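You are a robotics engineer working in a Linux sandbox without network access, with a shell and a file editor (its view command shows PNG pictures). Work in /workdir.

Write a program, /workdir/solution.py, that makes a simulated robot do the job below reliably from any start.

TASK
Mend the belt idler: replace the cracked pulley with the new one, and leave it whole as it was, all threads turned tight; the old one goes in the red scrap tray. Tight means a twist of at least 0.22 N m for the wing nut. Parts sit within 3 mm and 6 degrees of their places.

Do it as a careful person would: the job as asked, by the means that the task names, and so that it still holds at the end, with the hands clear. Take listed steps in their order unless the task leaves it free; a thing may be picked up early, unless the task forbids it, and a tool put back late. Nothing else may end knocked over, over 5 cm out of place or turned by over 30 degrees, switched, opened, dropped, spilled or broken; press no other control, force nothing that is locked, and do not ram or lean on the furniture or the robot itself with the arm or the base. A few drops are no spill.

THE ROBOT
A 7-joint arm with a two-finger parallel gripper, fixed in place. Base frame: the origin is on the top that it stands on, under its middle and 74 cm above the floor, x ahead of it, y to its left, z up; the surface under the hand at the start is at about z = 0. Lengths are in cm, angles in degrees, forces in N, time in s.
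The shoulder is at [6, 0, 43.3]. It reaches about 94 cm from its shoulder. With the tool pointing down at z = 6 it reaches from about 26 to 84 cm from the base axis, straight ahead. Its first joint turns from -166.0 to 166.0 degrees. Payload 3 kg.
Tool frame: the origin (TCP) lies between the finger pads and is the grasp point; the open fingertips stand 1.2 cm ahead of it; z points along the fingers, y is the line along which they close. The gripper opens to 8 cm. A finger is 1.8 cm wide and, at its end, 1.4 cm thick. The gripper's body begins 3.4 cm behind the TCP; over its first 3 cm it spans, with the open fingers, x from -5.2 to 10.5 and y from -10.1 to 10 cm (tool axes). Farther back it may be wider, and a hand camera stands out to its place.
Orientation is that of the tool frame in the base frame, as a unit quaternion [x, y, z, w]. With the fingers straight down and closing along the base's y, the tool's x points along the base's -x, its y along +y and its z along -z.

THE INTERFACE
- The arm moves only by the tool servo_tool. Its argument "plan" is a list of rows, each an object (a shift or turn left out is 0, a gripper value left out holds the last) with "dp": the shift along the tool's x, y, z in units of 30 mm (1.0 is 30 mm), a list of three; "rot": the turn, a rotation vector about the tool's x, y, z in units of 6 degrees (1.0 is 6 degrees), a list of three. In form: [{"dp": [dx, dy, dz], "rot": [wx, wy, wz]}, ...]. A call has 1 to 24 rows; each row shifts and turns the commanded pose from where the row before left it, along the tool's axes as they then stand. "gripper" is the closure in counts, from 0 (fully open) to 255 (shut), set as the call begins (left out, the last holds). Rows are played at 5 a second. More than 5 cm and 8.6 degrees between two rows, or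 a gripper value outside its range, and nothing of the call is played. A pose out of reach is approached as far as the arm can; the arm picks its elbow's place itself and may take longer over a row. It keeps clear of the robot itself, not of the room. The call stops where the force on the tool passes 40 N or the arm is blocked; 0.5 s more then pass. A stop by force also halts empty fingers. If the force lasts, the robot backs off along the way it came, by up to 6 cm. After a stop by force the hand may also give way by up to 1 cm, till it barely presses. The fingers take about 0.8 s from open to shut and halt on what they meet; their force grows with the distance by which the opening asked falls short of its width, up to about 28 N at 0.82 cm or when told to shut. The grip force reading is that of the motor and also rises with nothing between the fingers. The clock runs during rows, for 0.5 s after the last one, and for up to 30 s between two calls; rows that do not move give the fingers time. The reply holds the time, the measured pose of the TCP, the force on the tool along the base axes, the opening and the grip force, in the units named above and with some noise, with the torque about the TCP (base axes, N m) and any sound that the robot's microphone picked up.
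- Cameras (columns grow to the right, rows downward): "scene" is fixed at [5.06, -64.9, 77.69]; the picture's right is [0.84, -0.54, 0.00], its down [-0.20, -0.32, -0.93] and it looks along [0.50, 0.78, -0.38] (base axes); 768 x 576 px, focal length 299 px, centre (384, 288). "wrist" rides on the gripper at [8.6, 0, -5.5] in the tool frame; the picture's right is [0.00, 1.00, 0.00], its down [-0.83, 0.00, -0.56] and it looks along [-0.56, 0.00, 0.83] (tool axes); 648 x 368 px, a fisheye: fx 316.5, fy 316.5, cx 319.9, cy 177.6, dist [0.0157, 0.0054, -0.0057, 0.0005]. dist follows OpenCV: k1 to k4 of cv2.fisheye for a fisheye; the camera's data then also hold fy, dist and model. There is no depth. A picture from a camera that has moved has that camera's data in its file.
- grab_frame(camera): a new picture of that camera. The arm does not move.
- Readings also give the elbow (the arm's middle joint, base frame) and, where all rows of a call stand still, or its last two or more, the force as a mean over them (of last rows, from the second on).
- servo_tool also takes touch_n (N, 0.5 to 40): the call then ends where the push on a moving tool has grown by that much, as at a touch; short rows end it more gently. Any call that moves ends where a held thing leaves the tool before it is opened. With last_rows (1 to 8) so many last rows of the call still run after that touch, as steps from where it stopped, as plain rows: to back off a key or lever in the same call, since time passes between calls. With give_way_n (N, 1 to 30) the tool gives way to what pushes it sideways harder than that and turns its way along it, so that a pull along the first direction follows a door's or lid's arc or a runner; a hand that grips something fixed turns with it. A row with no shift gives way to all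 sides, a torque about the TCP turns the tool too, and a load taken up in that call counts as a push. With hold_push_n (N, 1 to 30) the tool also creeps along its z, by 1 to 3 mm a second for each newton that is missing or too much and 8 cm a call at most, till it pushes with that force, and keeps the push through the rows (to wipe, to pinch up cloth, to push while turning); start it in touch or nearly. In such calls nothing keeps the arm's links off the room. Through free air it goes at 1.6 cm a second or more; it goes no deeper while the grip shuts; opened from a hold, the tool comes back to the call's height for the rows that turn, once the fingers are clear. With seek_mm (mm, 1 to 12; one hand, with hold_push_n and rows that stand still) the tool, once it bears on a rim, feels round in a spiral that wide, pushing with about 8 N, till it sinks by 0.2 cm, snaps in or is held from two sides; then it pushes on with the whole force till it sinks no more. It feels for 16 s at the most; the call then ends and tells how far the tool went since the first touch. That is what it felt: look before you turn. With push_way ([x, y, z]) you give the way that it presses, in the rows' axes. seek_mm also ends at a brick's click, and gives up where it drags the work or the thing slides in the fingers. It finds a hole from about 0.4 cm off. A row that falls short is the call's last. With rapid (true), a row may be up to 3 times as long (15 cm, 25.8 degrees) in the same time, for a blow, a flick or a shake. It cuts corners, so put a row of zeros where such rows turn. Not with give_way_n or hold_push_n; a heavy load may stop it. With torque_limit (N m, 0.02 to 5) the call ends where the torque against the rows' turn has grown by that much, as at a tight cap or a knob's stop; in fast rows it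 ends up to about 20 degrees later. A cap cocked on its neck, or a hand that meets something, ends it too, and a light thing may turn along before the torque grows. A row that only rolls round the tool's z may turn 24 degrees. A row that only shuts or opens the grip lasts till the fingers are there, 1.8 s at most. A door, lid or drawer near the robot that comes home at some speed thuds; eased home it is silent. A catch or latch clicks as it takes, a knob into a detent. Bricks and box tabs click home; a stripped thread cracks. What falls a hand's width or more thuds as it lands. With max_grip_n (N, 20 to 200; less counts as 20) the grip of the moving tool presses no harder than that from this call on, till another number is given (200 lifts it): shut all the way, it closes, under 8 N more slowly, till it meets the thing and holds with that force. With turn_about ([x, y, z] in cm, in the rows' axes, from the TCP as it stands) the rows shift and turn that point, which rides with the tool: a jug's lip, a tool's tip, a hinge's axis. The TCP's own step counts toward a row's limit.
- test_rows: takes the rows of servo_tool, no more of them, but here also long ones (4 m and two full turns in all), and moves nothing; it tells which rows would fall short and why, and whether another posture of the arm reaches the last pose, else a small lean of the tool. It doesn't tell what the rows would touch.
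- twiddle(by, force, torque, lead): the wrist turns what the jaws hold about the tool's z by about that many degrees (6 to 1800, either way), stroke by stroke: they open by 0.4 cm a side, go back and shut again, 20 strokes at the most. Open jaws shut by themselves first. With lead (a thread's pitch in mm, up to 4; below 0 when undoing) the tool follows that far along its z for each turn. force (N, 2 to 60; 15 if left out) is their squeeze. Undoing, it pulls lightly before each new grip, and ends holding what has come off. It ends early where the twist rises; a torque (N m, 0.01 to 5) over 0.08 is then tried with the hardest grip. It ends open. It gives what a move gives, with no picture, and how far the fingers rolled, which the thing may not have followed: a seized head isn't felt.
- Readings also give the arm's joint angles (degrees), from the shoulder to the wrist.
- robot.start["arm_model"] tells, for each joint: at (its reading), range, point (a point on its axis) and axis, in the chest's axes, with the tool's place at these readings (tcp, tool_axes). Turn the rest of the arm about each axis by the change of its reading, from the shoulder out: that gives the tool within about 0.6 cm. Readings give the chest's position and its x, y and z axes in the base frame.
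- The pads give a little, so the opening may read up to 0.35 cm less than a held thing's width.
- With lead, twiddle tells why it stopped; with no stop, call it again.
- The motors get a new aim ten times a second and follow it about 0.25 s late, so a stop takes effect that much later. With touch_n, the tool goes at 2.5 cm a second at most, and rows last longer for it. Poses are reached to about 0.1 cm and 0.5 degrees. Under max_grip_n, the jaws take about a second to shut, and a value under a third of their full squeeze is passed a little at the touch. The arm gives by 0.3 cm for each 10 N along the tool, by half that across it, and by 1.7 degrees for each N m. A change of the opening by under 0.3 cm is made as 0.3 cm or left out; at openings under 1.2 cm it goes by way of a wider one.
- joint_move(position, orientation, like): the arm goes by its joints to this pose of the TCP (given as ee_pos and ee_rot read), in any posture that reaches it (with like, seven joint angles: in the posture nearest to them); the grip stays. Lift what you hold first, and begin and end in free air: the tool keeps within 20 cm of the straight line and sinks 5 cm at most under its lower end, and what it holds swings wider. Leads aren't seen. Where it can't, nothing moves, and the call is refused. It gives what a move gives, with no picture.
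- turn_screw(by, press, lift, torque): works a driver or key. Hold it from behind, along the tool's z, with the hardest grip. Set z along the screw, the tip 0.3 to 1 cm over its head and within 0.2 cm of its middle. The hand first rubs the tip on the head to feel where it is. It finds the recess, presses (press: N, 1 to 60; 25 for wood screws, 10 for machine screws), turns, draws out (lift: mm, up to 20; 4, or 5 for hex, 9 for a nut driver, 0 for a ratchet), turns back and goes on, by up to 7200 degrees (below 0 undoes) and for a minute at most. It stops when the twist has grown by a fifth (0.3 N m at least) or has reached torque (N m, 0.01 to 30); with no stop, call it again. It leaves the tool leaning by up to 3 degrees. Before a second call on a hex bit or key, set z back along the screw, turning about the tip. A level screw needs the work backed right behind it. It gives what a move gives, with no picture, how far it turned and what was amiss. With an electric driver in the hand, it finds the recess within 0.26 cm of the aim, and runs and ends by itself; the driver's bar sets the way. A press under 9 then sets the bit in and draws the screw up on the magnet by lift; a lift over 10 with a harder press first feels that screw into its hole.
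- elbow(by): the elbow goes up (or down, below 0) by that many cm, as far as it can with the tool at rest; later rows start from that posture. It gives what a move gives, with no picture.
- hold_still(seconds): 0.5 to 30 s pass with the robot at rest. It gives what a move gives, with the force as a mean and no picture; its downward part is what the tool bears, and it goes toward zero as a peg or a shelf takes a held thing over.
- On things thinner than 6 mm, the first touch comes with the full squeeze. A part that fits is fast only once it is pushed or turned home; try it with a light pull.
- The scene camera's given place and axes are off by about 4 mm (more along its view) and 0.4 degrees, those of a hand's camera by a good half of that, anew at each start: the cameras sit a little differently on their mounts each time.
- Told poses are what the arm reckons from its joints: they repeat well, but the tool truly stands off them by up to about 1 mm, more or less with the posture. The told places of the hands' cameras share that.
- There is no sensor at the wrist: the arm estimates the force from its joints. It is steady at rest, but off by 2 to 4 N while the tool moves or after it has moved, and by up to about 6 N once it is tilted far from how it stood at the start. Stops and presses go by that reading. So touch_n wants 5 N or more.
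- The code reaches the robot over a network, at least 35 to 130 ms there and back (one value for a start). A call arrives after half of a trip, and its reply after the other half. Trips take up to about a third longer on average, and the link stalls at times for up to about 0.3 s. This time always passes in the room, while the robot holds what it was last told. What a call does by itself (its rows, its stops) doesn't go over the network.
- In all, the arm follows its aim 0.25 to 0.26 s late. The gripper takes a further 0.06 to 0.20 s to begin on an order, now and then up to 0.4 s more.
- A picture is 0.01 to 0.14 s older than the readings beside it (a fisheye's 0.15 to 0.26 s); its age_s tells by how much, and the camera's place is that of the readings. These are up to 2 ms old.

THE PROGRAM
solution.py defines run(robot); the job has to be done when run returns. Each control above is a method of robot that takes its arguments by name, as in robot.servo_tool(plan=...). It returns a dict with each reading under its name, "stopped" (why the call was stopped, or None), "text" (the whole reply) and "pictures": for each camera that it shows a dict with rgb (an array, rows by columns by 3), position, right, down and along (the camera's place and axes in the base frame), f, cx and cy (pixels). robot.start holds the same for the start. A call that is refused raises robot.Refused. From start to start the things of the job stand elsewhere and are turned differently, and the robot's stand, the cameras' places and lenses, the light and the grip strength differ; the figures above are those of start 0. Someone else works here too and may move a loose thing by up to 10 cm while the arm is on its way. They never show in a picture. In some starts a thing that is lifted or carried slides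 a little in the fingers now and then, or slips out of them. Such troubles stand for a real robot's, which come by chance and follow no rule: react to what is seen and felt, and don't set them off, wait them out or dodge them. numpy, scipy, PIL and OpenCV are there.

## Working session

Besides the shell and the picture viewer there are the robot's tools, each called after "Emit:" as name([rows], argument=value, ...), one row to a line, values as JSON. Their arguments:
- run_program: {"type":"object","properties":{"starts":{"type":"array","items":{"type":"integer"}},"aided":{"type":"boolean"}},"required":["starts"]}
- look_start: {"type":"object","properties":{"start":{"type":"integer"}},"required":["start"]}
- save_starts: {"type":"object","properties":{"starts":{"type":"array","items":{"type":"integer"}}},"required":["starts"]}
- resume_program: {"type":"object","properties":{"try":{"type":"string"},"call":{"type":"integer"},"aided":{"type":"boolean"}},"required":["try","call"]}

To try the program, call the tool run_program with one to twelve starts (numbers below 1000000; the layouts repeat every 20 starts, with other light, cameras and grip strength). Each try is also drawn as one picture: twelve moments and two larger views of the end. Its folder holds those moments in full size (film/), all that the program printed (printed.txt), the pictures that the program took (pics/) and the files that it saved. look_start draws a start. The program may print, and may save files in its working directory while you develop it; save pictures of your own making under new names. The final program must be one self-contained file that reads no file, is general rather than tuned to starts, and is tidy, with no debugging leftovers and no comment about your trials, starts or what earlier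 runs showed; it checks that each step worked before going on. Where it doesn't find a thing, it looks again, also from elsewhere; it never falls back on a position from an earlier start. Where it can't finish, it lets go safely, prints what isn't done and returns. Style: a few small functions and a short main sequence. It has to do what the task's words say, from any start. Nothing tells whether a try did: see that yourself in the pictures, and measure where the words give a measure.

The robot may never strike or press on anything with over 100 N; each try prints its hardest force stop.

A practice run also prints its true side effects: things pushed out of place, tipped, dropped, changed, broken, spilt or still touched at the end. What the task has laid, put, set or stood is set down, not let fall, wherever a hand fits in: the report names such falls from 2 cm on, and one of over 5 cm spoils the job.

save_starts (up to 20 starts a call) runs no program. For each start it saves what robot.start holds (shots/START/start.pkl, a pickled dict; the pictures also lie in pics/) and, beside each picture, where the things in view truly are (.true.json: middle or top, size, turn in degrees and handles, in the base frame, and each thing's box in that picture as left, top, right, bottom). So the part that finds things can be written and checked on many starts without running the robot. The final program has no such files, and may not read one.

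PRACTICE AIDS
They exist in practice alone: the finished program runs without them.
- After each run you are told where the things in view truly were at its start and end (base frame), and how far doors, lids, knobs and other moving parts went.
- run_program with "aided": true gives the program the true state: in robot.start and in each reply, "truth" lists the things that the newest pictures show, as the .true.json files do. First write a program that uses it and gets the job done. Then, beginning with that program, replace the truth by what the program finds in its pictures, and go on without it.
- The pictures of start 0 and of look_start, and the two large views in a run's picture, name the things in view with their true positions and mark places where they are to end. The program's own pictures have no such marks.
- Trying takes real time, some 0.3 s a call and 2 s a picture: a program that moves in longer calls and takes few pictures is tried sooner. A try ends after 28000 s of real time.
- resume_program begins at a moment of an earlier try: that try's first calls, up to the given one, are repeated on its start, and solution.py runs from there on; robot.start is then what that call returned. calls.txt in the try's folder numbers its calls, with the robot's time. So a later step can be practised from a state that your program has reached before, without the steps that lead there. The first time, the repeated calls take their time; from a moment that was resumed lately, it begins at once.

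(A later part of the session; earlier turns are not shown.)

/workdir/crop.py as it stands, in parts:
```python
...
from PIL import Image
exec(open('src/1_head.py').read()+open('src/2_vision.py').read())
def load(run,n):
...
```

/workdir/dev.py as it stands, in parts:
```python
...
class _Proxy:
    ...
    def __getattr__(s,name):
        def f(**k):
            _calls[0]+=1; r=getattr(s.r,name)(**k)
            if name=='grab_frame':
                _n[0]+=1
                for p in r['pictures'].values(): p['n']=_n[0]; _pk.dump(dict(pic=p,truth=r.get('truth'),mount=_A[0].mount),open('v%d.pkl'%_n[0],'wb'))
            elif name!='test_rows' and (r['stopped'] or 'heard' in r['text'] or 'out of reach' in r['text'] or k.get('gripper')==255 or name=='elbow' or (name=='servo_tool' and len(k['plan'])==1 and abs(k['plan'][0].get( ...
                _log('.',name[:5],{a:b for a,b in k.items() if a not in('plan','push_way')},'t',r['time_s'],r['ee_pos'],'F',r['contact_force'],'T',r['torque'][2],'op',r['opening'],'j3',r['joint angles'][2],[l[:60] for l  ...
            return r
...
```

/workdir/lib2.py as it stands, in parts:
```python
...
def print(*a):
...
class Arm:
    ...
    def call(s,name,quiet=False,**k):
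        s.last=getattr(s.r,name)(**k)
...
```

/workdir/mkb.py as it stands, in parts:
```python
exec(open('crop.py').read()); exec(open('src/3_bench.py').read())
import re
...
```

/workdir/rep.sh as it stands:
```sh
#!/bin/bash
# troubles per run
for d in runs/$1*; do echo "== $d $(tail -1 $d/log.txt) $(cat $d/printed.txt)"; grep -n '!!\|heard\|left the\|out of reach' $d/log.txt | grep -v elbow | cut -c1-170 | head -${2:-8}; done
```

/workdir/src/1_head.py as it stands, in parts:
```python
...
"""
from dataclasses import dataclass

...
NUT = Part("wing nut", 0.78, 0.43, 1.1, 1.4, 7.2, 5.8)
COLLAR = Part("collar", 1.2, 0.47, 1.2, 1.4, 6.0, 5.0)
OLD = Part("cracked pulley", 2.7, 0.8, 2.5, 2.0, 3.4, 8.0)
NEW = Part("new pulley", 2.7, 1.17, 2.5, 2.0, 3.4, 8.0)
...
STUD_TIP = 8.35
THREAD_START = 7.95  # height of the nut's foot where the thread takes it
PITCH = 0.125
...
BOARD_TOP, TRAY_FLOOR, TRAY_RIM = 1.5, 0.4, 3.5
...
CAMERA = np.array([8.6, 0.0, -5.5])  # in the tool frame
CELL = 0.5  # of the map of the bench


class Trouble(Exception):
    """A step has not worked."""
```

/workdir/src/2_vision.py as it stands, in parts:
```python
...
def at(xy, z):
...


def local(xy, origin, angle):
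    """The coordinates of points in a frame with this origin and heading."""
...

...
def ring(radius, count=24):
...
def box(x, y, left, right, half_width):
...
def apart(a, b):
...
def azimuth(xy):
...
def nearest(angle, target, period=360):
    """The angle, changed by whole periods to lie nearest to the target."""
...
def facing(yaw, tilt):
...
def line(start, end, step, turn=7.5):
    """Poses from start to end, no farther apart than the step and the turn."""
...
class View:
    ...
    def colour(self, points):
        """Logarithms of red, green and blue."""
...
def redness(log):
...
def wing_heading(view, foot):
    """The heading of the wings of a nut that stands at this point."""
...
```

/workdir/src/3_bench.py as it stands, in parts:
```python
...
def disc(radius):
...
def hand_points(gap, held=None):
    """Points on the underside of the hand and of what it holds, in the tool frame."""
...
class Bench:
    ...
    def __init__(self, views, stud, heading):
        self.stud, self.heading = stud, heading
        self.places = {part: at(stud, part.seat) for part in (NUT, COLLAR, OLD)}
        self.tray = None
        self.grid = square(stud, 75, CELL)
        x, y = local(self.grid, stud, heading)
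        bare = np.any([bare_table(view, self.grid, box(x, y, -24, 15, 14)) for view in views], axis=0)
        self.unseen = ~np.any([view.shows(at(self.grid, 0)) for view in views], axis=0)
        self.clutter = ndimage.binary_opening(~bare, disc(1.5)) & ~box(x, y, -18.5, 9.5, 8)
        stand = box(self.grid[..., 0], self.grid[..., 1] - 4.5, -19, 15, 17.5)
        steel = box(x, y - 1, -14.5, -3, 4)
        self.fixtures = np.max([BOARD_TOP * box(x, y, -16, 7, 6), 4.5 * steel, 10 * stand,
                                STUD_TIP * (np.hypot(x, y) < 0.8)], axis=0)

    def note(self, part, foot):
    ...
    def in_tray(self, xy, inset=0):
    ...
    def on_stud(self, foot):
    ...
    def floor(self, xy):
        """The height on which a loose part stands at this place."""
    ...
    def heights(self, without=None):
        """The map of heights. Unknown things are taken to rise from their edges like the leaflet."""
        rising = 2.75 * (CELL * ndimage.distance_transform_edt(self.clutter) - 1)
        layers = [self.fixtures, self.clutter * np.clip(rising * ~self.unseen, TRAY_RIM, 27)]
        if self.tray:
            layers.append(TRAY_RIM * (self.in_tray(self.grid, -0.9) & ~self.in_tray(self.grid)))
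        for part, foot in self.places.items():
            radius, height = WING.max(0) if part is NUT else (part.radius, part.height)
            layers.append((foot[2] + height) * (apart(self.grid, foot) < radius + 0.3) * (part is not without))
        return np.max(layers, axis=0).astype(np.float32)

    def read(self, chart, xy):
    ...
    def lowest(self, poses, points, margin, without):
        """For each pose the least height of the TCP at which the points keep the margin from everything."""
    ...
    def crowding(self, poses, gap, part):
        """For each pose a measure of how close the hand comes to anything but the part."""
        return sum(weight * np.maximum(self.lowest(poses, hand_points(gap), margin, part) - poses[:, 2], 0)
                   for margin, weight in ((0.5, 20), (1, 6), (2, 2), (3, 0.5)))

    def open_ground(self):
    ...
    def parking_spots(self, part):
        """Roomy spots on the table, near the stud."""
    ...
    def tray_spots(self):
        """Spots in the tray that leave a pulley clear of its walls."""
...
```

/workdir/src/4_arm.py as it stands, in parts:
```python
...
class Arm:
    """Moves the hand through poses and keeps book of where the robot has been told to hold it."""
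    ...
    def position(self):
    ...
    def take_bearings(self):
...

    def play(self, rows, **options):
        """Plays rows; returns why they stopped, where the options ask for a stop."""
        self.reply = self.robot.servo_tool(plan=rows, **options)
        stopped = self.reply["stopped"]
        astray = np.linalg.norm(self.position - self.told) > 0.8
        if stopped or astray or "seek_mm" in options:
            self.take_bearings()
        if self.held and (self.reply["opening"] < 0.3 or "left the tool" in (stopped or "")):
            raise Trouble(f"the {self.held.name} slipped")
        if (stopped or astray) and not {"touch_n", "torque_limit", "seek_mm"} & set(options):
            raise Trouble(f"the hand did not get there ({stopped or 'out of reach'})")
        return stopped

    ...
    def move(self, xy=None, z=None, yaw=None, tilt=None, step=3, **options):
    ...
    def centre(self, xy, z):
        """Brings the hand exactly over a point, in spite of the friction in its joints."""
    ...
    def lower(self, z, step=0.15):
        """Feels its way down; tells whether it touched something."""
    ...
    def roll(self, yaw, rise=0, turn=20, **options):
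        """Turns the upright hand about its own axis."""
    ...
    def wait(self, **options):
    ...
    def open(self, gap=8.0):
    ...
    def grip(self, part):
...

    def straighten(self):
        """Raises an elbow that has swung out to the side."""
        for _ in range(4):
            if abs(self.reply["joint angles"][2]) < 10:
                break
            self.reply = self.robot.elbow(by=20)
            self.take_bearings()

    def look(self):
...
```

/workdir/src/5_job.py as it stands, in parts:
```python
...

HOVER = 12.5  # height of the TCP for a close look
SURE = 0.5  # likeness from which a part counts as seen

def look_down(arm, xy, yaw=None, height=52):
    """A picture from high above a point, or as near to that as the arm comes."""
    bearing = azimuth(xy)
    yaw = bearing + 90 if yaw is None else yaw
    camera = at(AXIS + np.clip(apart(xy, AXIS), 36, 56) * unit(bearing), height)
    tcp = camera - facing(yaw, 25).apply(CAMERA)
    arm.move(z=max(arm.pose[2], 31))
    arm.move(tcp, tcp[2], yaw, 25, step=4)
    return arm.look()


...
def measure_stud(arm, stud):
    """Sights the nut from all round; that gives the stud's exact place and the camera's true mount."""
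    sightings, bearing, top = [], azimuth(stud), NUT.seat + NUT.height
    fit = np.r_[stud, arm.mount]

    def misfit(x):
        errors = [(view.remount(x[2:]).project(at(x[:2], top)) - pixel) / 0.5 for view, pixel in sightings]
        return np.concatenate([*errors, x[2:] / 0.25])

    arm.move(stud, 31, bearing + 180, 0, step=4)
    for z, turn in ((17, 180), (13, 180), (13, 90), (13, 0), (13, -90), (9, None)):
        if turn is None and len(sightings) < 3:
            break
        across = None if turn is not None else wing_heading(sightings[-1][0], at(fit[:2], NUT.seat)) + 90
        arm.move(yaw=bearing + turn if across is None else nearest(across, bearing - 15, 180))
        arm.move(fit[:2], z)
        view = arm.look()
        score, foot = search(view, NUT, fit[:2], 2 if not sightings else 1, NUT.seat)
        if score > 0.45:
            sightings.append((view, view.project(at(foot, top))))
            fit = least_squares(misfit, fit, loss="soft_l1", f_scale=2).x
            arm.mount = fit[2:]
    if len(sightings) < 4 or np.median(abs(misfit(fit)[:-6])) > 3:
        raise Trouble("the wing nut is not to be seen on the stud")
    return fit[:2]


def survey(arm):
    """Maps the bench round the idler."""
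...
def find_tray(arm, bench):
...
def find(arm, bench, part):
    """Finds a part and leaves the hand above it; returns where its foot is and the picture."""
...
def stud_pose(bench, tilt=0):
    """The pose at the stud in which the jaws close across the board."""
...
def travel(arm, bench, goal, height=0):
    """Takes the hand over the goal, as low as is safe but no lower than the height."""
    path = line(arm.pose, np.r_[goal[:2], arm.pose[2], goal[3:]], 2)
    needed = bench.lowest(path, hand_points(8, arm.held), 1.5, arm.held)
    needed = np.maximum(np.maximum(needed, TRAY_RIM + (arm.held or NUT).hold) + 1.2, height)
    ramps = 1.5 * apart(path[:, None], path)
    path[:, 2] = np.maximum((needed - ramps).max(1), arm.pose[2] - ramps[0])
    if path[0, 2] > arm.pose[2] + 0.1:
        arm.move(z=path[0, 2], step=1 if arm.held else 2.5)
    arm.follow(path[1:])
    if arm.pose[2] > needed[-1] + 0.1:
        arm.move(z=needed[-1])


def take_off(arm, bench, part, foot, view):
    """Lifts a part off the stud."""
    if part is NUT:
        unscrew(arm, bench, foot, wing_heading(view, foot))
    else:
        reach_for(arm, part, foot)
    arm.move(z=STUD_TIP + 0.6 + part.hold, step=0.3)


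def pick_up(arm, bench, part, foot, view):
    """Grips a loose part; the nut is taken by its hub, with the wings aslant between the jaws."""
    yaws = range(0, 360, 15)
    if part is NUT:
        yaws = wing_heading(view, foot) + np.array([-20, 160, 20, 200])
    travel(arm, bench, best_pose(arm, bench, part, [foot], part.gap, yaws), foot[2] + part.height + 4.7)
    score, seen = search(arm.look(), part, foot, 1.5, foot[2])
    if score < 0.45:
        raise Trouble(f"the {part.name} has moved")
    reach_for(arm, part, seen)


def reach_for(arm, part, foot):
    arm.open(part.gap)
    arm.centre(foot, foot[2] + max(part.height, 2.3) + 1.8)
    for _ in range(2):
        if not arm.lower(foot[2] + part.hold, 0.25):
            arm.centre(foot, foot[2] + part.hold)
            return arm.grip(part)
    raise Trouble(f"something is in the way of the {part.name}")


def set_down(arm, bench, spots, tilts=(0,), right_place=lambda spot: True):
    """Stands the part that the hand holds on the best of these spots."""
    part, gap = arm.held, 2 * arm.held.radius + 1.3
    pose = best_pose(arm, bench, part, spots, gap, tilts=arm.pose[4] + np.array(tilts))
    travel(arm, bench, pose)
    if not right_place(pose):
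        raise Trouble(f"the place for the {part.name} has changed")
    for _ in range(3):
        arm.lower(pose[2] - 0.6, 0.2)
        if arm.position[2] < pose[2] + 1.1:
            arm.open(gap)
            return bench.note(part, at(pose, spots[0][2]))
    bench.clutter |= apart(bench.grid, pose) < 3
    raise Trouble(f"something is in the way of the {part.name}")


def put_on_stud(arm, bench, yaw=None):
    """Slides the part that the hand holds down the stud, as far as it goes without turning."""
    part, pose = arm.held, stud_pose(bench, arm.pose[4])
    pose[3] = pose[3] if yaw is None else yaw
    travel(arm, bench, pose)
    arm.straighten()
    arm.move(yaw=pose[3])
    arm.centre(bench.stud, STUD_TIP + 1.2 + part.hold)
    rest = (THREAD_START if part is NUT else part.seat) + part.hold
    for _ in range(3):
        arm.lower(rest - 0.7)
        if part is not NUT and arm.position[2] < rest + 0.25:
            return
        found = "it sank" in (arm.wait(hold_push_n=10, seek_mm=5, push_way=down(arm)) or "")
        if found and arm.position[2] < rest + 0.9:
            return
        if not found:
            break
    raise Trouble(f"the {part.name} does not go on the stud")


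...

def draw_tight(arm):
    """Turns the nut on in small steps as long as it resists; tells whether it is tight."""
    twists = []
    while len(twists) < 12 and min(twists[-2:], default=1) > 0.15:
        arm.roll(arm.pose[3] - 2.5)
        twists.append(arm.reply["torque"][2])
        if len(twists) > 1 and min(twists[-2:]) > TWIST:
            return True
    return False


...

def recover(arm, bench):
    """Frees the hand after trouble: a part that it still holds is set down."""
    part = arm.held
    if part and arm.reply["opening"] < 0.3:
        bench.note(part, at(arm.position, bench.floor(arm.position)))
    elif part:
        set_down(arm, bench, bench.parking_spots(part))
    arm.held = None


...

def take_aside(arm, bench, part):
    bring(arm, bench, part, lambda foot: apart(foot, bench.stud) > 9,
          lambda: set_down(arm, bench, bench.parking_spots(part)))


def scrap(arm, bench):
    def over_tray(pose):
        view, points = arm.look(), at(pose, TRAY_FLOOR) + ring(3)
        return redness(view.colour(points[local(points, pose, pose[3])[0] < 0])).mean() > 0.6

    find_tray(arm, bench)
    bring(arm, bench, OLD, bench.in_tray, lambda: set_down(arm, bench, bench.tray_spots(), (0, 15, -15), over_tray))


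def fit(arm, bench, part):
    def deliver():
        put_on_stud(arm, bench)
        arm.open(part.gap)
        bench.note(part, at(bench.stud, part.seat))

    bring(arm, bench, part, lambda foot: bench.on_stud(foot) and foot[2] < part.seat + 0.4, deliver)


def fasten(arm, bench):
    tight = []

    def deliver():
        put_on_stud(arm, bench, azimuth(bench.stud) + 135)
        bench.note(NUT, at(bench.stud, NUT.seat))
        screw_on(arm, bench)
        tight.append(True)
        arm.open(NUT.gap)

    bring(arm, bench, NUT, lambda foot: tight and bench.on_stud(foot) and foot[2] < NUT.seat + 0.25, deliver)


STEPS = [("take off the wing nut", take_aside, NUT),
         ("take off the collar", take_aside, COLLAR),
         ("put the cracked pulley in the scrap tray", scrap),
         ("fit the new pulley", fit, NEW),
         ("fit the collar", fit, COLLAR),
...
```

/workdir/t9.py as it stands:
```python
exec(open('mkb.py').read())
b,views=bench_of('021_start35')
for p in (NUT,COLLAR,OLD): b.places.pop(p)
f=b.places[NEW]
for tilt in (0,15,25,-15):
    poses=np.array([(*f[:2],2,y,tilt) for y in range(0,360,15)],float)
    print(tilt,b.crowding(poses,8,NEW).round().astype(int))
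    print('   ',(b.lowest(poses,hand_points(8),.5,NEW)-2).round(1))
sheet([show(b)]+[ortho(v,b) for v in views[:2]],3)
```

View /workdir/pics/a.png

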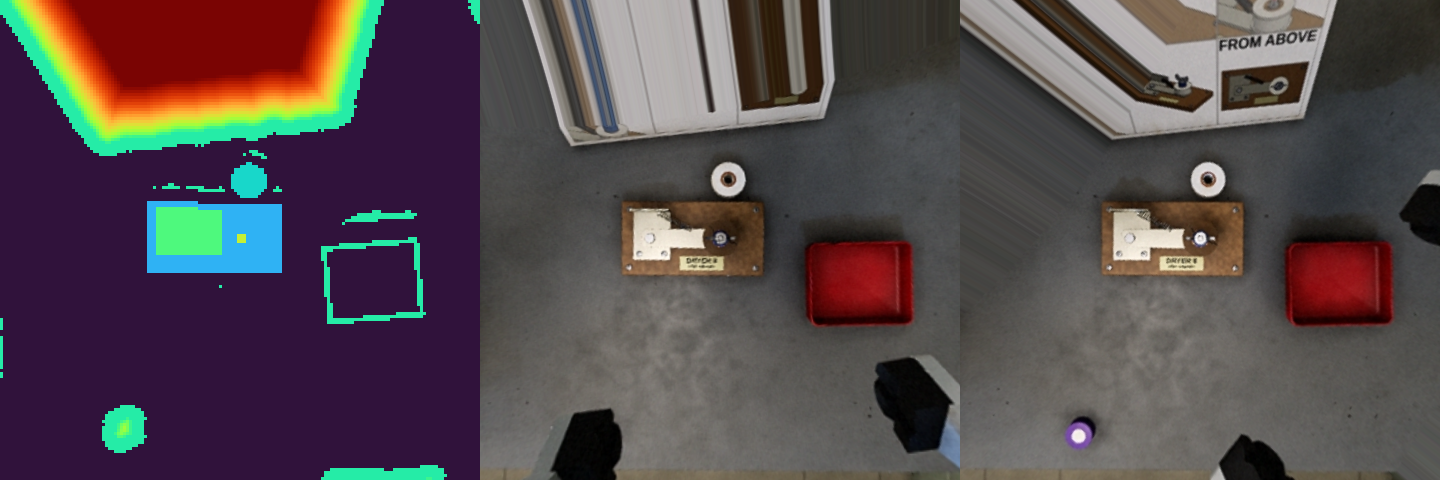

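```bash
cd /workdir; cp -r src src_v1; python3 - <<'E'
def sub(p,*pairs):
    s=open(p).read()
    for a,b in pairs:
        assert s.count(a)==1,(p,a,s.count(a))
        s=s.replace(a,b)
    open(p,'w').write(s)
sub('src/1_head.py',('CELL = 0.5  # of the map of the bench\n','CELL = 0.5  # of the map of the bench\nHOVER, FLIGHT = 12.5, 33  # heights of the TCP: for a close look, and clear of everything\n'))
sub('src/3_bench.py',
('self.clutter = ndimage.binary_opening(~bare, disc(1.5)) & ~box(x, y, -18.5, 9.5, 8)','self.clutter = ~bare & ~box(x, y, -18.5, 9.5, 8)'),
('''        self.tray = None
''','''        self.tray, self.blocked = None, []
'''),
('''        rising = 2.75 * (CELL * ndimage.distance_transform_edt(self.clutter) - 1)
        layers = [self.fixtures, self.clutter * np.clip(''','''        clutter = ndimage.binary_opening(self.clutter, disc(1.5))
        rising = 2.75 * (CELL * ndimage.distance_transform_edt(clutter) - 1)
        layers = [self.fixtures, clutter * np.clip('''),
('''        return sum(weight * np.maximum(self.lowest(poses, hand_points(gap), margin, part) - poses[:, 2], 0)
                   for margin, weight in ((0.5, 20), (1, 6), (2, 2), (3, 0.5)))
''','''        tried = sum(np.all(abs(poses - pose) < (2, 2, 9, 20, 9), axis=1) for pose in self.blocked)
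        return 100 * tried + sum(weight * (self.lowest(poses, hand_points(gap), margin, part) - poses[:, 2]).clip(0)
                                 for margin, weight in ((0.5, 20), (1, 6), (2, 2), (3, 0.5)))
'''))
sub('src/4_arm.py',
('''        self.reply = self.robot.servo_tool(plan=rows, **options)
        stopped = self.reply["stopped"]
''','''        stopped = self.call(self.robot.servo_tool, plan=rows, **options)
'''),
('''    def play(self, rows, **options):''','''    def call(self, control, **arguments):
        try:
            self.reply = control(**arguments)
        except self.robot.Refused as refusal:
            self.take_bearings()
            raise Trouble(f"the robot refused a move ({refusal})") from None
        return self.reply["stopped"]

    def play(self, rows, **options):'''),
('''            raise Trouble(f"the {self.held.name} slipped")
''','''            part, self.held = self.held, None
            raise Slip(part)
'''),
('''    def straighten(self):
        """Raises an elbow that has swung out to the side."""
        for _ in range(4):
            if abs(self.reply["joint angles"][2]) < 10:
                break
            self.reply = self.robot.elbow(by=20)
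            self.take_bearings()
''','''    def straighten(self, limit):
        """Raises an elbow that has swung out to the side by more than the limit."""
        for _ in range(4):
            if abs(self.reply["joint angles"][2]) < limit:
                break
            self.call(self.robot.elbow, by=20)
            self.take_bearings()

    def fly(self, pose):
        """Takes the empty hand to a pose high above the table, and ends with the elbow up."""
        if self.pose[2] < FLIGHT - 1:
            self.straighten(20)
            self.move(z=FLIGHT)
        bearing, start = azimuth(pose), self.robot.start["joint angles"]
        stopped = self.call(self.robot.joint_move, position=pose[:3].tolist(),
                            orientation=facing(*pose[3:]).as_quat().tolist(),
                            like=[bearing, start[1], 0, start[3], 0, start[5], bearing - pose[3]])
        self.take_bearings()
        if stopped:
            raise Trouble(f"the hand did not get there ({stopped})")
'''))
sub('src/1_head.py',('''    """A step has not worked."""
''','''    """A step has not worked."""


class Slip(Trouble):
    def __init__(self, part):
        super().__init__(f"the {part.name} slipped out of the fingers")
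        self.part = part

'''))
s=open('src/5_job.py').read()
s=s[:s.index('def recover(arm')]+'''def take_aside(arm, bench, part):
    foot, view = find(arm, bench, part)
    if apart(foot, bench.stud) > 9:
        return True
    take(arm, bench, part, foot, view)
    set_down(arm, bench, bench.parking_spots(part))
    return False


def scrap(arm, bench, part):
    find_tray(arm, bench)
    foot, view = find(arm, bench, part)
    if bench.in_tray(foot):
        return True
    take(arm, bench, part, foot, view)
    set_down(arm, bench, bench.tray_spots(), tilts=(0, 15, -15))
    return False


def fit(arm, bench, part):
    foot, view = find(arm, bench, part)
    if bench.on_stud(foot) and foot[2] < part.seat + 0.4:
        return True
    take(arm, bench, part, foot, view)
    put_on_stud(arm, bench)
    return False


def fasten(arm, bench, part):
    foot, view = find(arm, bench, part)
    if not bench.on_stud(foot):
        take(arm, bench, part, foot, view)
        put_on_stud(arm, bench)
        foot, view = find(arm, bench, part)
    if bench.on_stud(foot):
        screw_on(arm, bench, foot, wing_heading(view, foot))
        foot, _ = find(arm, bench, part)
    return bench.on_stud(foot) and foot[2] < part.seat + 0.4


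STEPS = [("take off the wing nut", take_aside, NUT),
         ("take off the collar", take_aside, COLLAR),
         ("put the cracked pulley in the scrap tray", scrap, OLD),
         ("fit the new pulley", fit, NEW),
         ("fit the collar", fit, COLLAR),
         ("fit and tighten the wing nut", fasten, NUT),
         ("check that the cracked pulley is still in the tray", scrap, OLD)]


def free_hand(arm, bench):
    if arm.held:
        set_down(arm, bench, bench.parking_spots(arm.held))


def carry_out(step, arm, bench, part):
    """Repeats a step until its own look shows that it is done."""
    trouble = Trouble(f"the {part.name} does not stay where it is put")
    for _ in range(9):
        try:
            free_hand(arm, bench)
            if step(arm, bench, part):
                return
        except Slip as slip:
            trouble = slip
            bench.note(slip.part, at(arm.position, bench.floor(arm.position)))
        except Trouble as other:
            trouble = other
    raise trouble


def withdraw(arm, bench):
    """Sets down what the hand holds, where it stands if need be, and lifts the hand clear."""
    with suppress(Trouble):
        free_hand(arm, bench)
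    with suppress(Trouble):
        if arm.held:
            arm.lower(0)
        arm.open()
        arm.move(z=max(arm.pose[2], 20))


def run(robot):
    arm, bench, steps = Arm(robot), None, list(STEPS)
    try:
        bench = survey(arm)
        while steps:
            _, step, part = steps[0]
            carry_out(step, arm, bench, part)
            steps.pop(0)
    except Trouble as trouble:
        print(f"Stopped: {trouble}. Not done: {'; '.join(name for name, *_ in steps)}.")
    withdraw(arm, bench)
'''
open('src/5_job.py','w').write(s)
sub('src/1_head.py',('from dataclasses','from contextlib import suppress\nfrom dataclasses'))
sub('src/5_job.py',
('HOVER = 12.5  # height of the TCP for a close look\n',''),
('''    tcp = camera - facing(yaw, 25).apply(CAMERA)
    arm.move(z=max(arm.pose[2], 31))
    arm.move(tcp, tcp[2], yaw, 25, step=4)
''','''    arm.fly(np.r_[camera - facing(yaw, 25).apply(CAMERA), yaw, 25])
'''),
('arm.move(stud, 31, bearing + 180, 0, step=4)','arm.fly(np.r_[stud, FLIGHT, bearing + 180, 0])'),
('''    path = line(arm.pose, np.r_[goal[:2], arm.pose[2], goal[3:]], 2)
''','''    if arm.pose[2] > FLIGHT - 5 and not arm.held:
        arm.fly(np.r_[goal[:2], FLIGHT, goal[3:]])
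    path = line(arm.pose, np.r_[goal[:2], arm.pose[2], goal[3:]], 2)
'''),
('''        arm.move(z=needed[-1])

''','''        arm.move(z=needed[-1])
    arm.straighten(40)
    arm.move(yaw=goal[3])


def take(arm, bench, part, foot, view):
    (take_off if bench.on_stud(foot) else pick_up)(arm, bench, part, foot, view)

'''),
('''        reach_for(arm, part, foot)
    arm.move(z=STUD''','''        reach_for(arm, bench, part, foot)
    arm.move(z=STUD'''),
('reach_for(arm, part, seen)','reach_for(arm, bench, part, seen)'),
('def reach_for(arm, part, foot)','def reach_for(arm, bench, part, foot)'),
('''            return arm.grip(part)
''','''            return arm.grip(part)
    bench.blocked.append(arm.pose)
'''),
('''def set_down(arm, bench, spots, tilts=(0,), right_place=lambda spot: True):''','''def over_tray(arm):
    """Whether the camera sees the tray's floor under the hand."""
    points = at(arm.position, TRAY_FLOOR) + ring(3)
    return redness(arm.look().colour(points[local(points, arm.position, arm.pose[3])[0] < 0])).mean() > 0.6


def set_down(arm, bench, spots, tilts=(0,)):'''),
('''    if not right_place(pose):
        raise Trouble(f"the place for the {part.name} has changed")
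''','''    if spots[0][2] == TRAY_FLOOR and not over_tray(arm):
        raise Trouble("the scrap tray has moved")
'''))
s=open('src/5_job.py').read()
a=s.index('def put_on_stud'); b=s.index('def draw_tight')
s=s[:a]+'''def put_on_stud(arm, bench):
    """Slides the part that the hand holds down the stud, as far as it goes without turning."""
    part = arm.held
    travel(arm, bench, stud_pose(bench, arm.pose[4]))
    arm.centre(bench.stud, STUD_TIP + 1.2 + part.hold)
    rest = THREAD_START if part is NUT else part.seat
    down = arm.told_turn.inv().apply([0, 0, -1]).round(3).tolist()
    for _ in range(3):
        arm.lower(rest + part.hold - 0.7)
        seated = part is not NUT and arm.position[2] < rest + part.hold + 0.25
        if not seated and "it sank" not in (arm.wait(hold_push_n=10, seek_mm=5, push_way=down) or ""):
            break
        if arm.position[2] < rest + part.hold + 0.9:
            arm.open(part.gap)
            return bench.note(part, at(bench.stud, rest))
    raise Trouble(f"the {part.name} does not go on the stud")


# ---------------------------------------------------------------- the thread

def grip_nut(arm, bench, foot, yaw, towards):
    """Takes the nut on the stud by its hub, at the yaw or half a turn from it."""
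    arm.move(yaw=nearest(yaw, towards, 180))
    reach_for(arm, bench, NUT, foot)


def regrip(arm, bench, yaw, foot_z):
    """Lets go of the nut on the stud and takes it again after half a turn of the hand."""
    arm.open(NUT.gap)
    arm.roll(yaw)
    arm.move(bench.stud, foot_z + NUT.hold)
    arm.grip(NUT)


def unscrew(arm, bench, foot, wings):
    """Turns the nut in half turns until a light pull lifts it."""
    end, height = azimuth(bench.stud) + 135, foot[2]
    grip_nut(arm, bench, foot, wings + 25, end - 150)
    for stroke in range(24):
        rise = PITCH * (end - arm.pose[3]) / 360
        arm.roll(end, rise, 20 if stroke else 10)
        height += rise
        if height > THREAD_START + 0.75 * PITCH:
            if not arm.move(z=THREAD_START + NUT.hold + 0.8, step=0.1, touch_n=7):
                return
            arm.move(z=THREAD_START + NUT.hold)
        regrip(arm, bench, end - 180, min(height, THREAD_START))
    raise Trouble("the wing nut does not come off")


def screw_on(arm, bench, foot, wings):
    """Turns the nut on the stud in half turns until it is tight."""
    end, height = azimuth(bench.stud) - 45, min(foot[2], THREAD_START)
    grip_nut(arm, bench, at(foot, height), wings - 25, end + 150)
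    try:
        for _ in range(24):
            near_seat = height < NUT.seat + 1.5 * PITCH
            height = max(height - PITCH * (arm.pose[3] - end) / 360, NUT.seat)
            while arm.pose[3] > end + 1:
                sink = PITCH * (arm.pose[3] - end) / 360 * (height > NUT.seat)
                stopped = arm.roll(end, -sink, 10 if near_seat else 20, torque_limit=0.45)
                if (stopped or near_seat) and draw_tight(arm):
                    return
            regrip(arm, bench, end + 180, height)
        raise Trouble("the wing nut does not come tight")
    finally:
        arm.open(NUT.gap)


'''+s[b:]
open('src/5_job.py','w').write(s)
sub('dev.py',("or name=='elbow' or","or name in('elbow','joint_move') or"),("'j3',r['joint angles'][2],","'j3',r['joint angles'][2],(r['joint angles'] if name=='joint_move' else ''),"),("if a not in('plan','push_way')","if a not in('plan','push_way','orientation','like','position')"))
E
python3 t9.py; bash mk.sh dev
```

```text
0 [ 94 136 180 142  92  85  84  84  42  72 186 140 103 110 103  61 155 180
 121 172 180 121  92 110]
    [3.  4.1 5.6 4.3 3.  3.  3.  3.  0.7 1.9 5.9 4.2 3.  3.2 3.  1.5 4.8 5.6
 3.6 5.4 5.6 3.6 3.  3.2]
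15 [ 86 153 229 221 143  64  14  23  56 163 223 223 143 122 128  35  15  23
  22  21  36 126 117 106]
    [ 2.6  4.7  7.3  7.1  4.3  1.6  0.3  0.7  1.3  5.1  7.1  7.1  4.3  4.
  4.4  0.9 -0.6  0.6  0.6  0.6  0.6  4.4  4.   3.3]
25 [ 94 182 297 251 212  94  19  21 121 193 292 253 173 142 156  66  16  48
  48  48  79 156 140 108]
    [ 2.6  5.7  9.7  8.1  6.7  2.6  0.6  0.6  3.6  6.1  9.6  8.2  5.4  4.9
  5.5  1.  -0.5  1.6  1.6  1.6  1.6  5.5  4.9  3.7]
-15 [113 122 105  84 155 157 157 155  55  40 122 109  91 164 168 145 236 299
 239 288 260 253 164 168]
    [3.3 3.9 3.  1.9 5.4 5.4 5.4 5.4 0.6 0.9 3.9 3.2 2.8 5.1 5.2 4.4 7.7 9.8
 7.7 9.5 8.4 8.2 5.1 5.2]
987 solution.py
```

Emit:
run_program(starts=[55,59,60,80,62,49,56,44])

```text
start 55: the program ran to its end; ended at 623 s after 419 calls; force stops 0; side effects: none; picture: runs/022_start55/film.png
truly, at the start (base frame, cm): new pulley middle [57.7, 30.4, 1.3], turned -73.0 degrees; spacer collar middle [56.5, 21.0, 6.6], turned 0.0 degrees; wing nut middle [56.5, 21.0, 8.4], turned 0.0 degrees; cracked pulley middle [56.5, 21.0, 4.7], turned 0.0 degrees; red scrap tray top [78.5, 14.0, 0.4], turned 1.0 degrees; leaflet middle [51.5, 48.2, 13.3], turned 7.0 degrees; ribbon reel middle [37.0, -11.0, 0.9], turned -9.0 degrees
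truly, at the end (base frame, cm): new pulley middle [56.5, 21.0, 4.7], turned -164.0 degrees; spacer collar middle [56.6, 21.0, 6.6], turned -1.0 degrees; wing nut middle [56.5, 21.0, 8.4], turned 11.0 degrees; cracked pulley middle [78.3, 13.8, 1.7], turned -48.0 degrees; red scrap tray top [78.5, 14.0, 0.4], turned 1.0 degrees; scrap tray middle [78.5, 14.0, 1.8], turned 1.0 degrees; leaflet middle [51.5, 48.2, 13.3], turned 7.0 degrees

start 59: the program ran to its end; ended at 669 s after 457 calls; force stops 0; side effects: pressed on shop east with the arm or base; picture: runs/022_start59/film.png
truly, at the start (base frame, cm): new pulley middle [27.1, 66.1, 1.3], turned 53.0 degrees; spacer collar middle [26.0, 43.5, 6.6], turned -90.0 degrees; wing nut middle [26.0, 43.5, 8.4], turned -90.0 degrees; cracked pulley middle [26.0, 43.5, 4.7], turned -90.0 degrees; red scrap tray top [26.8, 23.4, 0.4], turned -78.0 degrees; scrap tray middle [26.8, 23.4, 1.8], turned -78.0 degrees; leaflet middle [57.0, 35.5, 13.3], turned -101.0 degrees
truly, at the end (base frame, cm): new pulley middle [26.0, 43.5, 4.7], turned 23.0 degrees; spacer collar middle [26.1, 43.5, 6.6], turned -60.0 degrees; wing nut middle [26.0, 43.5, 8.4], turned -120.0 degrees; cracked pulley middle [27.2, 23.2, 1.7], turned -15.0 degrees; red scrap tray top [26.8, 23.4, 0.4], turned -78.0 degrees; scrap tray middle [26.8, 23.4, 1.8], turned -78.0 degrees; leaflet middle [57.0, 35.5, 13.3], turned -101.0 degrees

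start 60: the program ran to its end; ended at 596 s after 404 calls; force stops 0; side effects: none; picture: runs/022_start60/film.png
truly, at the start (base frame, cm): new pulley middle [32.0, 9.5, 1.3], turned -173.0 degrees; spacer collar middle [56.5, 21.0, 6.6], turned 0.0 degrees; wing nut middle [56.5, 21.0, 8.4], turned 0.0 degrees; cracked pulley middle [56.5, 21.0, 4.7], turned 0.0 degrees; red scrap tray top [76.4, 12.1, 0.4], turned -24.0 degrees; scrap tray middle [76.4, 12.1, 1.8], turned -24.0 degrees; ribbon reel middle [37.0, -11.0, 0.9], turned -9.0 degrees; leaflet middle [48.1, 53.8, 13.3], turned -5.0 degrees
truly, at the end (base frame, cm): new pulley middle [56.6, 21.0, 4.7], turned 98.0 degrees; spacer collar middle [56.6, 21.0, 6.6], turned 15.0 degrees; wing nut middle [56.5, 21.0, 8.4], turned -166.0 degrees; cracked pulley middle [76.4, 12.2, 1.7], turned 30.0 degrees; red scrap tray top [76.4, 12.1, 0.4], turned -24.0 degrees; scrap tray middle [76.4, 12.1, 1.8], turned -24.0 degrees

start 80: the program ran to its end; ended at 579 s after 405 calls; force stops 0; side effects: none; picture: runs/022_start80/film.png
truly, at the start (base frame, cm): new pulley middle [32.0, 9.5, 1.3], turned -173.0 degrees; spacer collar middle [56.5, 21.0, 6.6], turned 0.0 degrees; wing nut middle [56.5, 21.0, 8.4], turned 0.0 degrees; cracked pulley middle [56.5, 21.0, 4.7], turned 0.0 degrees; red scrap tray top [76.4, 12.1, 0.4], turned -24.0 degrees; ribbon reel middle [37.0, -11.0, 0.9], turned -9.0 degrees
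truly, at the end (base frame, cm): new pulley middle [56.5, 21.1, 4.7], turned 108.0 degrees; spacer collar middle [56.6, 21.0, 6.6], turned 15.0 degrees; wing nut middle [56.5, 21.0, 8.4], turned 17.0 degrees; cracked pulley middle [76.6, 12.0, 1.7], turned 30.0 degrees; red scrap tray top [76.4, 12.1, 0.4], turned -24.0 degrees; scrap tray middle [76.4, 12.1, 1.8], turned -24.0 degrees

start 62: the program ran to its end; ended at 609 s after 421 calls; force stops 0; side effects: none; picture: runs/022_start62/film.png
truly, at the start (base frame, cm): new pulley middle [27.3, -14.5, 1.3], turned 133.0 degrees; spacer collar middle [51.3, -14.5, 6.6], turned -45.0 degrees; wing nut middle [51.3, -14.5, 8.4], turned -45.0 degrees; cracked pulley middle [51.3, -14.5, 4.7], turned -45.0 degrees; red scrap tray top [71.8, -38.4, 0.4], turned -29.0 degrees; ribbon reel middle [14.9, -23.3, 0.9], turned -54.0 degrees; leaflet middle [71.8, 10.7, 13.3], turned -42.0 degrees; scrap tray middle [71.8, -38.4, 1.8], turned -29.0 degrees
truly, at the end (base frame, cm): new pulley middle [51.3, -14.5, 4.7], turned -47.0 degrees; spacer collar middle [51.3, -14.4, 6.6], turned -46.0 degrees; wing nut middle [51.3, -14.5, 8.4], turned -78.0 degrees; cracked pulley middle [71.3, -38.0, 1.7], turned -90.0 degrees; red scrap tray top [71.8, -38.4, 0.4], turned -29.0 degrees; scrap tray middle [71.8, -38.4, 1.8], turned -29.0 degrees

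start 49: the program ran to its end; ended at 599 s after 421 calls; force stops 0; side effects: none; picture: runs/022_start49/film.png
truly, at the start (base frame, cm): new pulley middle [51.2, 62.1, 1.3], turned -63.0 degrees; spacer collar middle [27.9, 33.6, 6.6], turned -135.0 degrees; wing nut middle [27.9, 33.6, 8.4], turned -135.0 degrees; cracked pulley middle [27.9, 33.6, 4.7], turned -135.0 degrees; red scrap tray top [7.0, 27.9, 0.4], turned -109.0 degrees; leaflet middle [49.0, 12.1, 13.3], turned -132.0 degrees
truly, at the end (base frame, cm): new pulley middle [27.9, 33.6, 4.7], turned 102.0 degrees; spacer collar middle [28.0, 33.6, 6.6], turned -135.0 degrees; wing nut middle [27.9, 33.6, 8.4], turned 51.0 degrees; cracked pulley middle [8.1, 29.5, 1.7], turned 104.0 degrees; red scrap tray top [7.0, 27.9, 0.4], turned -109.0 degrees; scrap tray middle [7.0, 27.9, 1.8], turned -109.0 degrees

start 56: the program ran to its end; ended at 592 s after 411 calls; force stops 0; side effects: none; picture: runs/022_start56/film.png
truly, at the start (base frame, cm): new pulley middle [28.7, -2.9, 1.3], turned 19.0 degrees; spacer collar middle [54.8, -18.0, 6.6], turned -45.0 degrees; wing nut middle [54.8, -18.0, 8.4], turned -45.0 degrees; cracked pulley middle [54.8, -18.0, 4.7], turned -45.0 degrees; red scrap tray top [68.8, -33.9, 0.4], turned -65.0 degrees; leaflet middle [69.8, 4.2, 13.3], turned -24.0 degrees
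truly, at the end (base frame, cm): new pulley middle [54.8, -18.0, 4.7], turned -86.0 degrees; spacer collar middle [54.9, -18.1, 6.6], turned -75.0 degrees; wing nut middle [54.8, -18.0, 8.4], turned -51.0 degrees; cracked pulley middle [68.7, -33.7, 1.7], turned -15.0 degrees; red scrap tray top [68.8, -33.9, 0.4], turned -65.0 degrees; scrap tray middle [68.8, -33.9, 1.8], turned -65.0 degrees; leaflet middle [69.8, 4.2, 13.3], turned -24.0 degrees

start 44: the program ran to its end; ended at 597 s after 409 calls; force stops 0; side effects: none; picture: runs/022_start44/film.png
truly, at the start (base frame, cm): new pulley middle [46.3, 16.3, 1.3], turned -78.0 degrees; spacer collar middle [51.5, 26.0, 6.6], turned 0.0 degrees; wing nut middle [51.5, 26.0, 8.4], turned 0.0 degrees; cracked pulley middle [51.5, 26.0, 4.7], turned 0.0 degrees; red scrap tray top [81.6, 21.5, 0.4], turned 11.0 degrees; ribbon reel middle [32.0, -6.0, 0.9], turned -9.0 degrees
truly, at the end (base frame, cm): new pulley middle [51.5, 26.1, 4.7], turned -167.0 degrees; spacer collar middle [51.6, 26.0, 6.6], turned -15.0 degrees; wing nut middle [51.5, 26.0, 8.4], turned -28.0 degrees; cracked pulley middle [81.4, 20.3, 1.7], turned 75.0 degrees; red scrap tray top [81.6, 21.5, 0.4], turned 11.0 degrees; scrap tray middle [81.6, 21.5, 1.8], turned 11.0 degrees
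```

```bash
cd /workdir; bash rep.sh 022 6; grep -n "joint\|elbow\|^>" runs/022_start59/log.txt | cut -c1-200; for d in runs/022*; do echo $d $(grep -o 'j3 [-0-9.]*' $d/log.txt | awk '{if($2<m)m=$2; if($2>M)M=$2} END{print m,M}'); done
```

```text
== runs/022_start44 END 597.2 [-0.11  0.11  0.43 -0.11  0.21  0.14] 
== runs/022_start49 END 599.1 [0.07 0.03 0.02 0.04 0.1  0.05] 
== runs/022_start55 END 623.0 [-0.01  0.02  0.47 -0.06 -0.01 -0.01] 
== runs/022_start56 END 592.0 [-0.1  -0.07  0.28 -0.    0.05  0.05] 
== runs/022_start59 END 669.2 [ 0.15  0.24 -0.04 -0.06  0.09  0.03] 
91: !! find_tray Trouble the hand did not get there (the arm was blocked (forearm on something outside); the commanded pose is now the measured one)
100: !! find_tray Trouble the hand did not get there (the arm was blocked (forearm on something outside); the commanded pose is now the measured one)
125: !! pick_up Trouble the new pulley has moved
216: !! find_tray Trouble the hand did not get there (the arm was blocked (forearm on something outside); the commanded pose is now the measured one)
== runs/022_start60 END 595.5 [-0.05  0.16 -0.07 -0.02 -0.1  -0.06] 
== runs/022_start62 END 609.0 [-0.11  0.14 -0.05 -0.06  0.15  0.11] 
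== runs/022_start80 END 578.7 [ 0.1   0.1  -0.17  0.01  0.1   0.07] 
100: !! pick_up Trouble the new pulley has moved
1:> survey() #0
2: . joint {} t 2.2 [35.93, 43.1, 43.4] F [0.0, 0.3, 2.6] T 0.08 op 7.99 j3 -0.5 [55.7, 11.8, -0.5, 100.1, 0.0, 93.2, 0.0] []
4: . joint {} t 4.6 [28.22, 47.98, 43.33] F [0.2, -0.1, -0.1] T 0.08 op 7.99 j3 4.9 [60.7, 12.6, 4.9, 99.1, -0.9, 93.4, 0.8] []
6: . joint {} t 7.6 [24.3, 48.01, 43.4] F [1.2, -0.8, -0.4] T 0.06 op 7.99 j3 0.9 [74.0, 5.9, 0.9, 108.9, -15.0, 85.6, -34.0] []
7: . joint {} t 10.3 [21.36, 45.07, 43.35] F [-0.8, -1.3, -0.8] T 0.08 op 7.99 j3 18.8 [60.0, -9.9, 18.8, 129.7, -23.2, 66.5, -68.6] []
8: . joint {} t 13.3 [21.29, 40.85, 43.35] F [1.9, -1.2, -2.3] T 0.16 op 7.99 j3 14.8 [59.3, -27.4, 14.8, 150.6, -18.7, 41.5, -116.5] []
9: . joint {} t 16.5 [24.31, 37.92, 43.35] F [-0.1, -0.8, -0.5] T 0.13 op 7.99 j3 -14.0 [76.6, -34.2, -14.0, 159.0, -12.0, 30.0, -175.4] []
11:  . joint {} t 19.3 [26.35, 43.0, 32.97] F [-0.1, 0.1, -1.9] T 0.12 op 7.99 j3 -17.0 [81.7, -4.1, -17.0, 139.5, -1.8, 44.5, -178.4] []
29:> find(wing nut) #43
32:> take_off(wing nut,[26.04, 43.45, 7.32],v13) #48
48:> set_down(arr) #125
51:> find(wing nut) #132
56:> find(collar) #139
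59:> take_off(collar,[26.04, 43.45, 6.0],v15) #144
61:> set_down(arr) #154
64:> find(collar) #161
69:> find_tray() #168
70: . elbow {'by': 20} t 238.2 [14.01, 35.98, 12.46] F [1.3, -2.4, 0.2] T 0.09 op 7.99 j3 -20.3  ['out of reach, approached as far as the arm can: row 1']
71: . elbow {'by': 20} t 239.5 [13.97, 35.97, 12.46] F [0.3, 0.7, -0.8] T 0.1 op 7.99 j3 -7.6  ['out of reach, approached as far as the arm can: row 1']
72: . joint {} t 245.3 [25.92, 30.51, 33.41] F [-0.2, -1.7, -1.2] T 0.09 op 7.99 j3 21.8 [44.7, -20.5, 21.8, 154.9, -20.5, 53.4, -59.8] []
74:> find(cracked pulley) #174
75: . joint {} t 248.4 [26.01, 43.47, 33.01] F [0.9, -0.1, -1.8] T 0.05 op 7.99 j3 -11.1 [76.3, -3.7, -11.1, 139.2, -0.8, 44.3, -24.0] []
78:> take_off(cracked pulley,[26.04, 43.45, 3.4],v18) #180
80:> set_down(arr) #190
83:> find_tray() #198
84: . joint {} t 285.4 [26.03, 30.39, 33.36] F [0.9, -1.3, -0.6] T -0.06 op 6.7 j3 22.2 [44.1, -20.4, 22.2, 154.8, -20.5, 53.7, -59.8] []
86: . joint {} t 289.7 [26.54, 22.56, 43.33] F [-0.3, -1.5, -1.4] T 0.07 op 6.7 j3 -24.5 [69.1, -68.4, -24.5, 173.8, -33.7, 50.7, -156.5] []
88: . joint {} t 295.3 [27.97, 47.66, 43.38] F [-0.2, -1.2, 1.3] T 0.08 op 6.7 j3 -3.5 [68.5, 11.9, -3.5, 100.1, 0.4, 93.2, -0.2] []
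90: . joint {} t 302.1 [26.43, 22.99, 43.47] F [-0.1, -1.7, -1.4] T 0.06 op 6.7 j3 -23.7 [69.8, -67.0, -23.7, 172.9, -32.9, 50.9, -155.8] ['stopped: the arm was blocked (forearm on something outside);
92:> find_tray() #209
93: . joint {} t 305.1 [26.06, 30.39, 33.34] F [-1.0, -2.2, -0.9] T 0.16 op 6.7 j3 21.8 [44.6, -20.3, 21.8, 154.7, -20.8, 53.8, -59.4] []
95: . joint {} t 309.4 [26.54, 22.58, 43.36] F [1.9, -0.6, 0.2] T 0.16 op 6.7 j3 -24.3 [69.0, -68.5, -24.3, 173.8, -33.6, 50.7, -156.5] []
97: . joint {} t 315.1 [27.91, 47.68, 43.38] F [0.9, 0.5, 1.2] T 0.12 op 6.7 j3 -3.9 [68.8, 11.9, -3.9, 99.9, 0.6, 93.3, -0.6] []
99: . joint {} t 325.2 [27.01, 23.04, 44.29] F [-1.0, -0.3, -1.4] T 0.01 op 6.7 j3 -26.5 [73.3, -67.8, -26.5, 171.2, -37.4, 53.3, -150.5] ['stopped: the arm was blocked (forearm on something outside);
101:> find_tray() #219
102: . joint {} t 328.1 [26.05, 30.42, 33.4] F [0.9, -0.5, 1.1] T 0.07 op 6.7 j3 21.9 [44.4, -20.5, 21.9, 154.8, -20.6, 53.6, -59.6] []
104: . joint {} t 332.4 [26.56, 22.64, 43.31] F [0.6, -1.9, -0.6] T 0.19 op 6.7 j3 -24.8 [69.5, -68.3, -24.8, 173.6, -34.2, 50.9, -156.1] []
106: . joint {} t 338.0 [27.92, 47.64, 43.39] F [1.1, -0.4, 1.0] T 0.04 op 6.7 j3 -3.6 [68.5, 11.8, -3.6, 100.1, 0.7, 93.1, -0.8] []
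108: . joint {} t 343.7 [26.14, 22.92, 43.26] F [-1.0, -0.5, 0.5] T 0.17 op 6.7 j3 -26.6 [72.5, -69.2, -26.6, 173.4, -36.8, 52.4, -154.0] []
110:> find(cracked pulley) #231
112: . joint {} t 347.1 [27.02, 23.23, 32.94] F [0.4, -1.1, 0.4] T 0.13 op 6.7 j3 14.0 [35.8, -35.2, 14.0, 167.6, 10.8, 47.2, -124.8] []
117:> find(new pulley) #242
122:> pick_up(new pulley,[27.15, 65.99, 0.0],v31) #247
126:> find(new pulley) #253
131:> pick_up(new pulley,[32.66, 69.82, 0.0],v33) #259
135:> put_on_stud() #271
137:> find(new pulley) #279
140:> find(collar) #284
145:> pick_up(collar,[13.85, 35.93, 0.0],v36) #289
149:> put_on_stud() #302
152:> find(collar) #309
155:> find(wing nut) #315
160:> pick_up(wing nut,[13.93, 45.54, 0.0],v39) #320
165:> put_on_stud() #332
168:> find(wing nut) #339
172:> screw_on([26.04, 43.45, 7.88],66) #345
205:> find(wing nut) #419
208:> find_tray() #425
209: . joint {} t 624.1 [25.86, 30.58, 33.35] F [-2.3, -1.3, 1.2] T 0.18 op 7.99 j3 22.6 [44.1, -20.5, 22.6, 154.8, -20.4, 53.4, -60.1] []
211: . joint {} t 628.4 [26.31, 22.74, 43.34] F [-1.1, 0.8, -0.6] T 0.04 op 7.99 j3 -24.5 [69.7, -68.5, -24.5, 173.7, -33.7, 50.9, -156.3] []
213: . joint {} t 634.1 [28.0, 47.66, 43.39] F [0.5, -0.6, -0.1] T -0.01 op 7.99 j3 -2.3 [67.3, 11.9, -2.3, 99.9, 0.4, 93.3, -0.5] []
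215: . joint {} t 640.7 [26.23, 24.14, 43.41] F [-0.7, -1.0, -1.9] T 0.1 op 7.99 j3 -26.0 [73.7, -65.8, -26.0, 172.2, -36.7, 50.2, -152.2] ['stopped: the arm was blocked (forearm on something outside)
217:> find_tray() #436
218: . joint {} t 643.6 [25.83, 30.58, 33.34] F [0.1, -2.9, -0.2] T 0.18 op 7.99 j3 22.4 [44.4, -20.3, 22.4, 154.7, -20.5, 53.7, -59.4] []
220: . joint {} t 647.9 [26.35, 22.81, 43.36] F [0.9, -1.4, -1.4] T 0.16 op 7.99 j3 -24.4 [69.7, -68.2, -24.4, 173.6, -33.5, 50.8, -156.9] []
222: . joint {} t 653.6 [28.0, 47.69, 43.4] F [0.2, -1.5, 2.5] T 0.04 op 7.99 j3 -3.7 [68.6, 12.0, -3.7, 99.9, 0.6, 93.3, -0.8] []
224: . joint {} t 659.3 [26.23, 22.91, 43.28] F [0.3, 1.4, -1.1] T 0.15 op 7.99 j3 -26.8 [72.5, -69.2, -26.8, 173.4, -36.9, 52.2, -154.2] []
226:> find(cracked pulley) #448
228: . joint {} t 662.6 [27.16, 23.14, 32.99] F [-1.3, 0.4, -0.7] T 0.22 op 7.99 j3 13.7 [35.7, -35.2, 13.7, 167.6, 10.6, 47.3, -125.3] []
runs/022_start44 -38.5 12.3
runs/022_start49 -37.7 33.2
runs/022_start55 -31.5 18.5
runs/022_start56 -40.1 14.7
runs/022_start59 -43.8 22.6
runs/022_start60 -31.8 11.8
runs/022_start62 -30.0 10.1
runs/022_start80 -32.4 17.2
```

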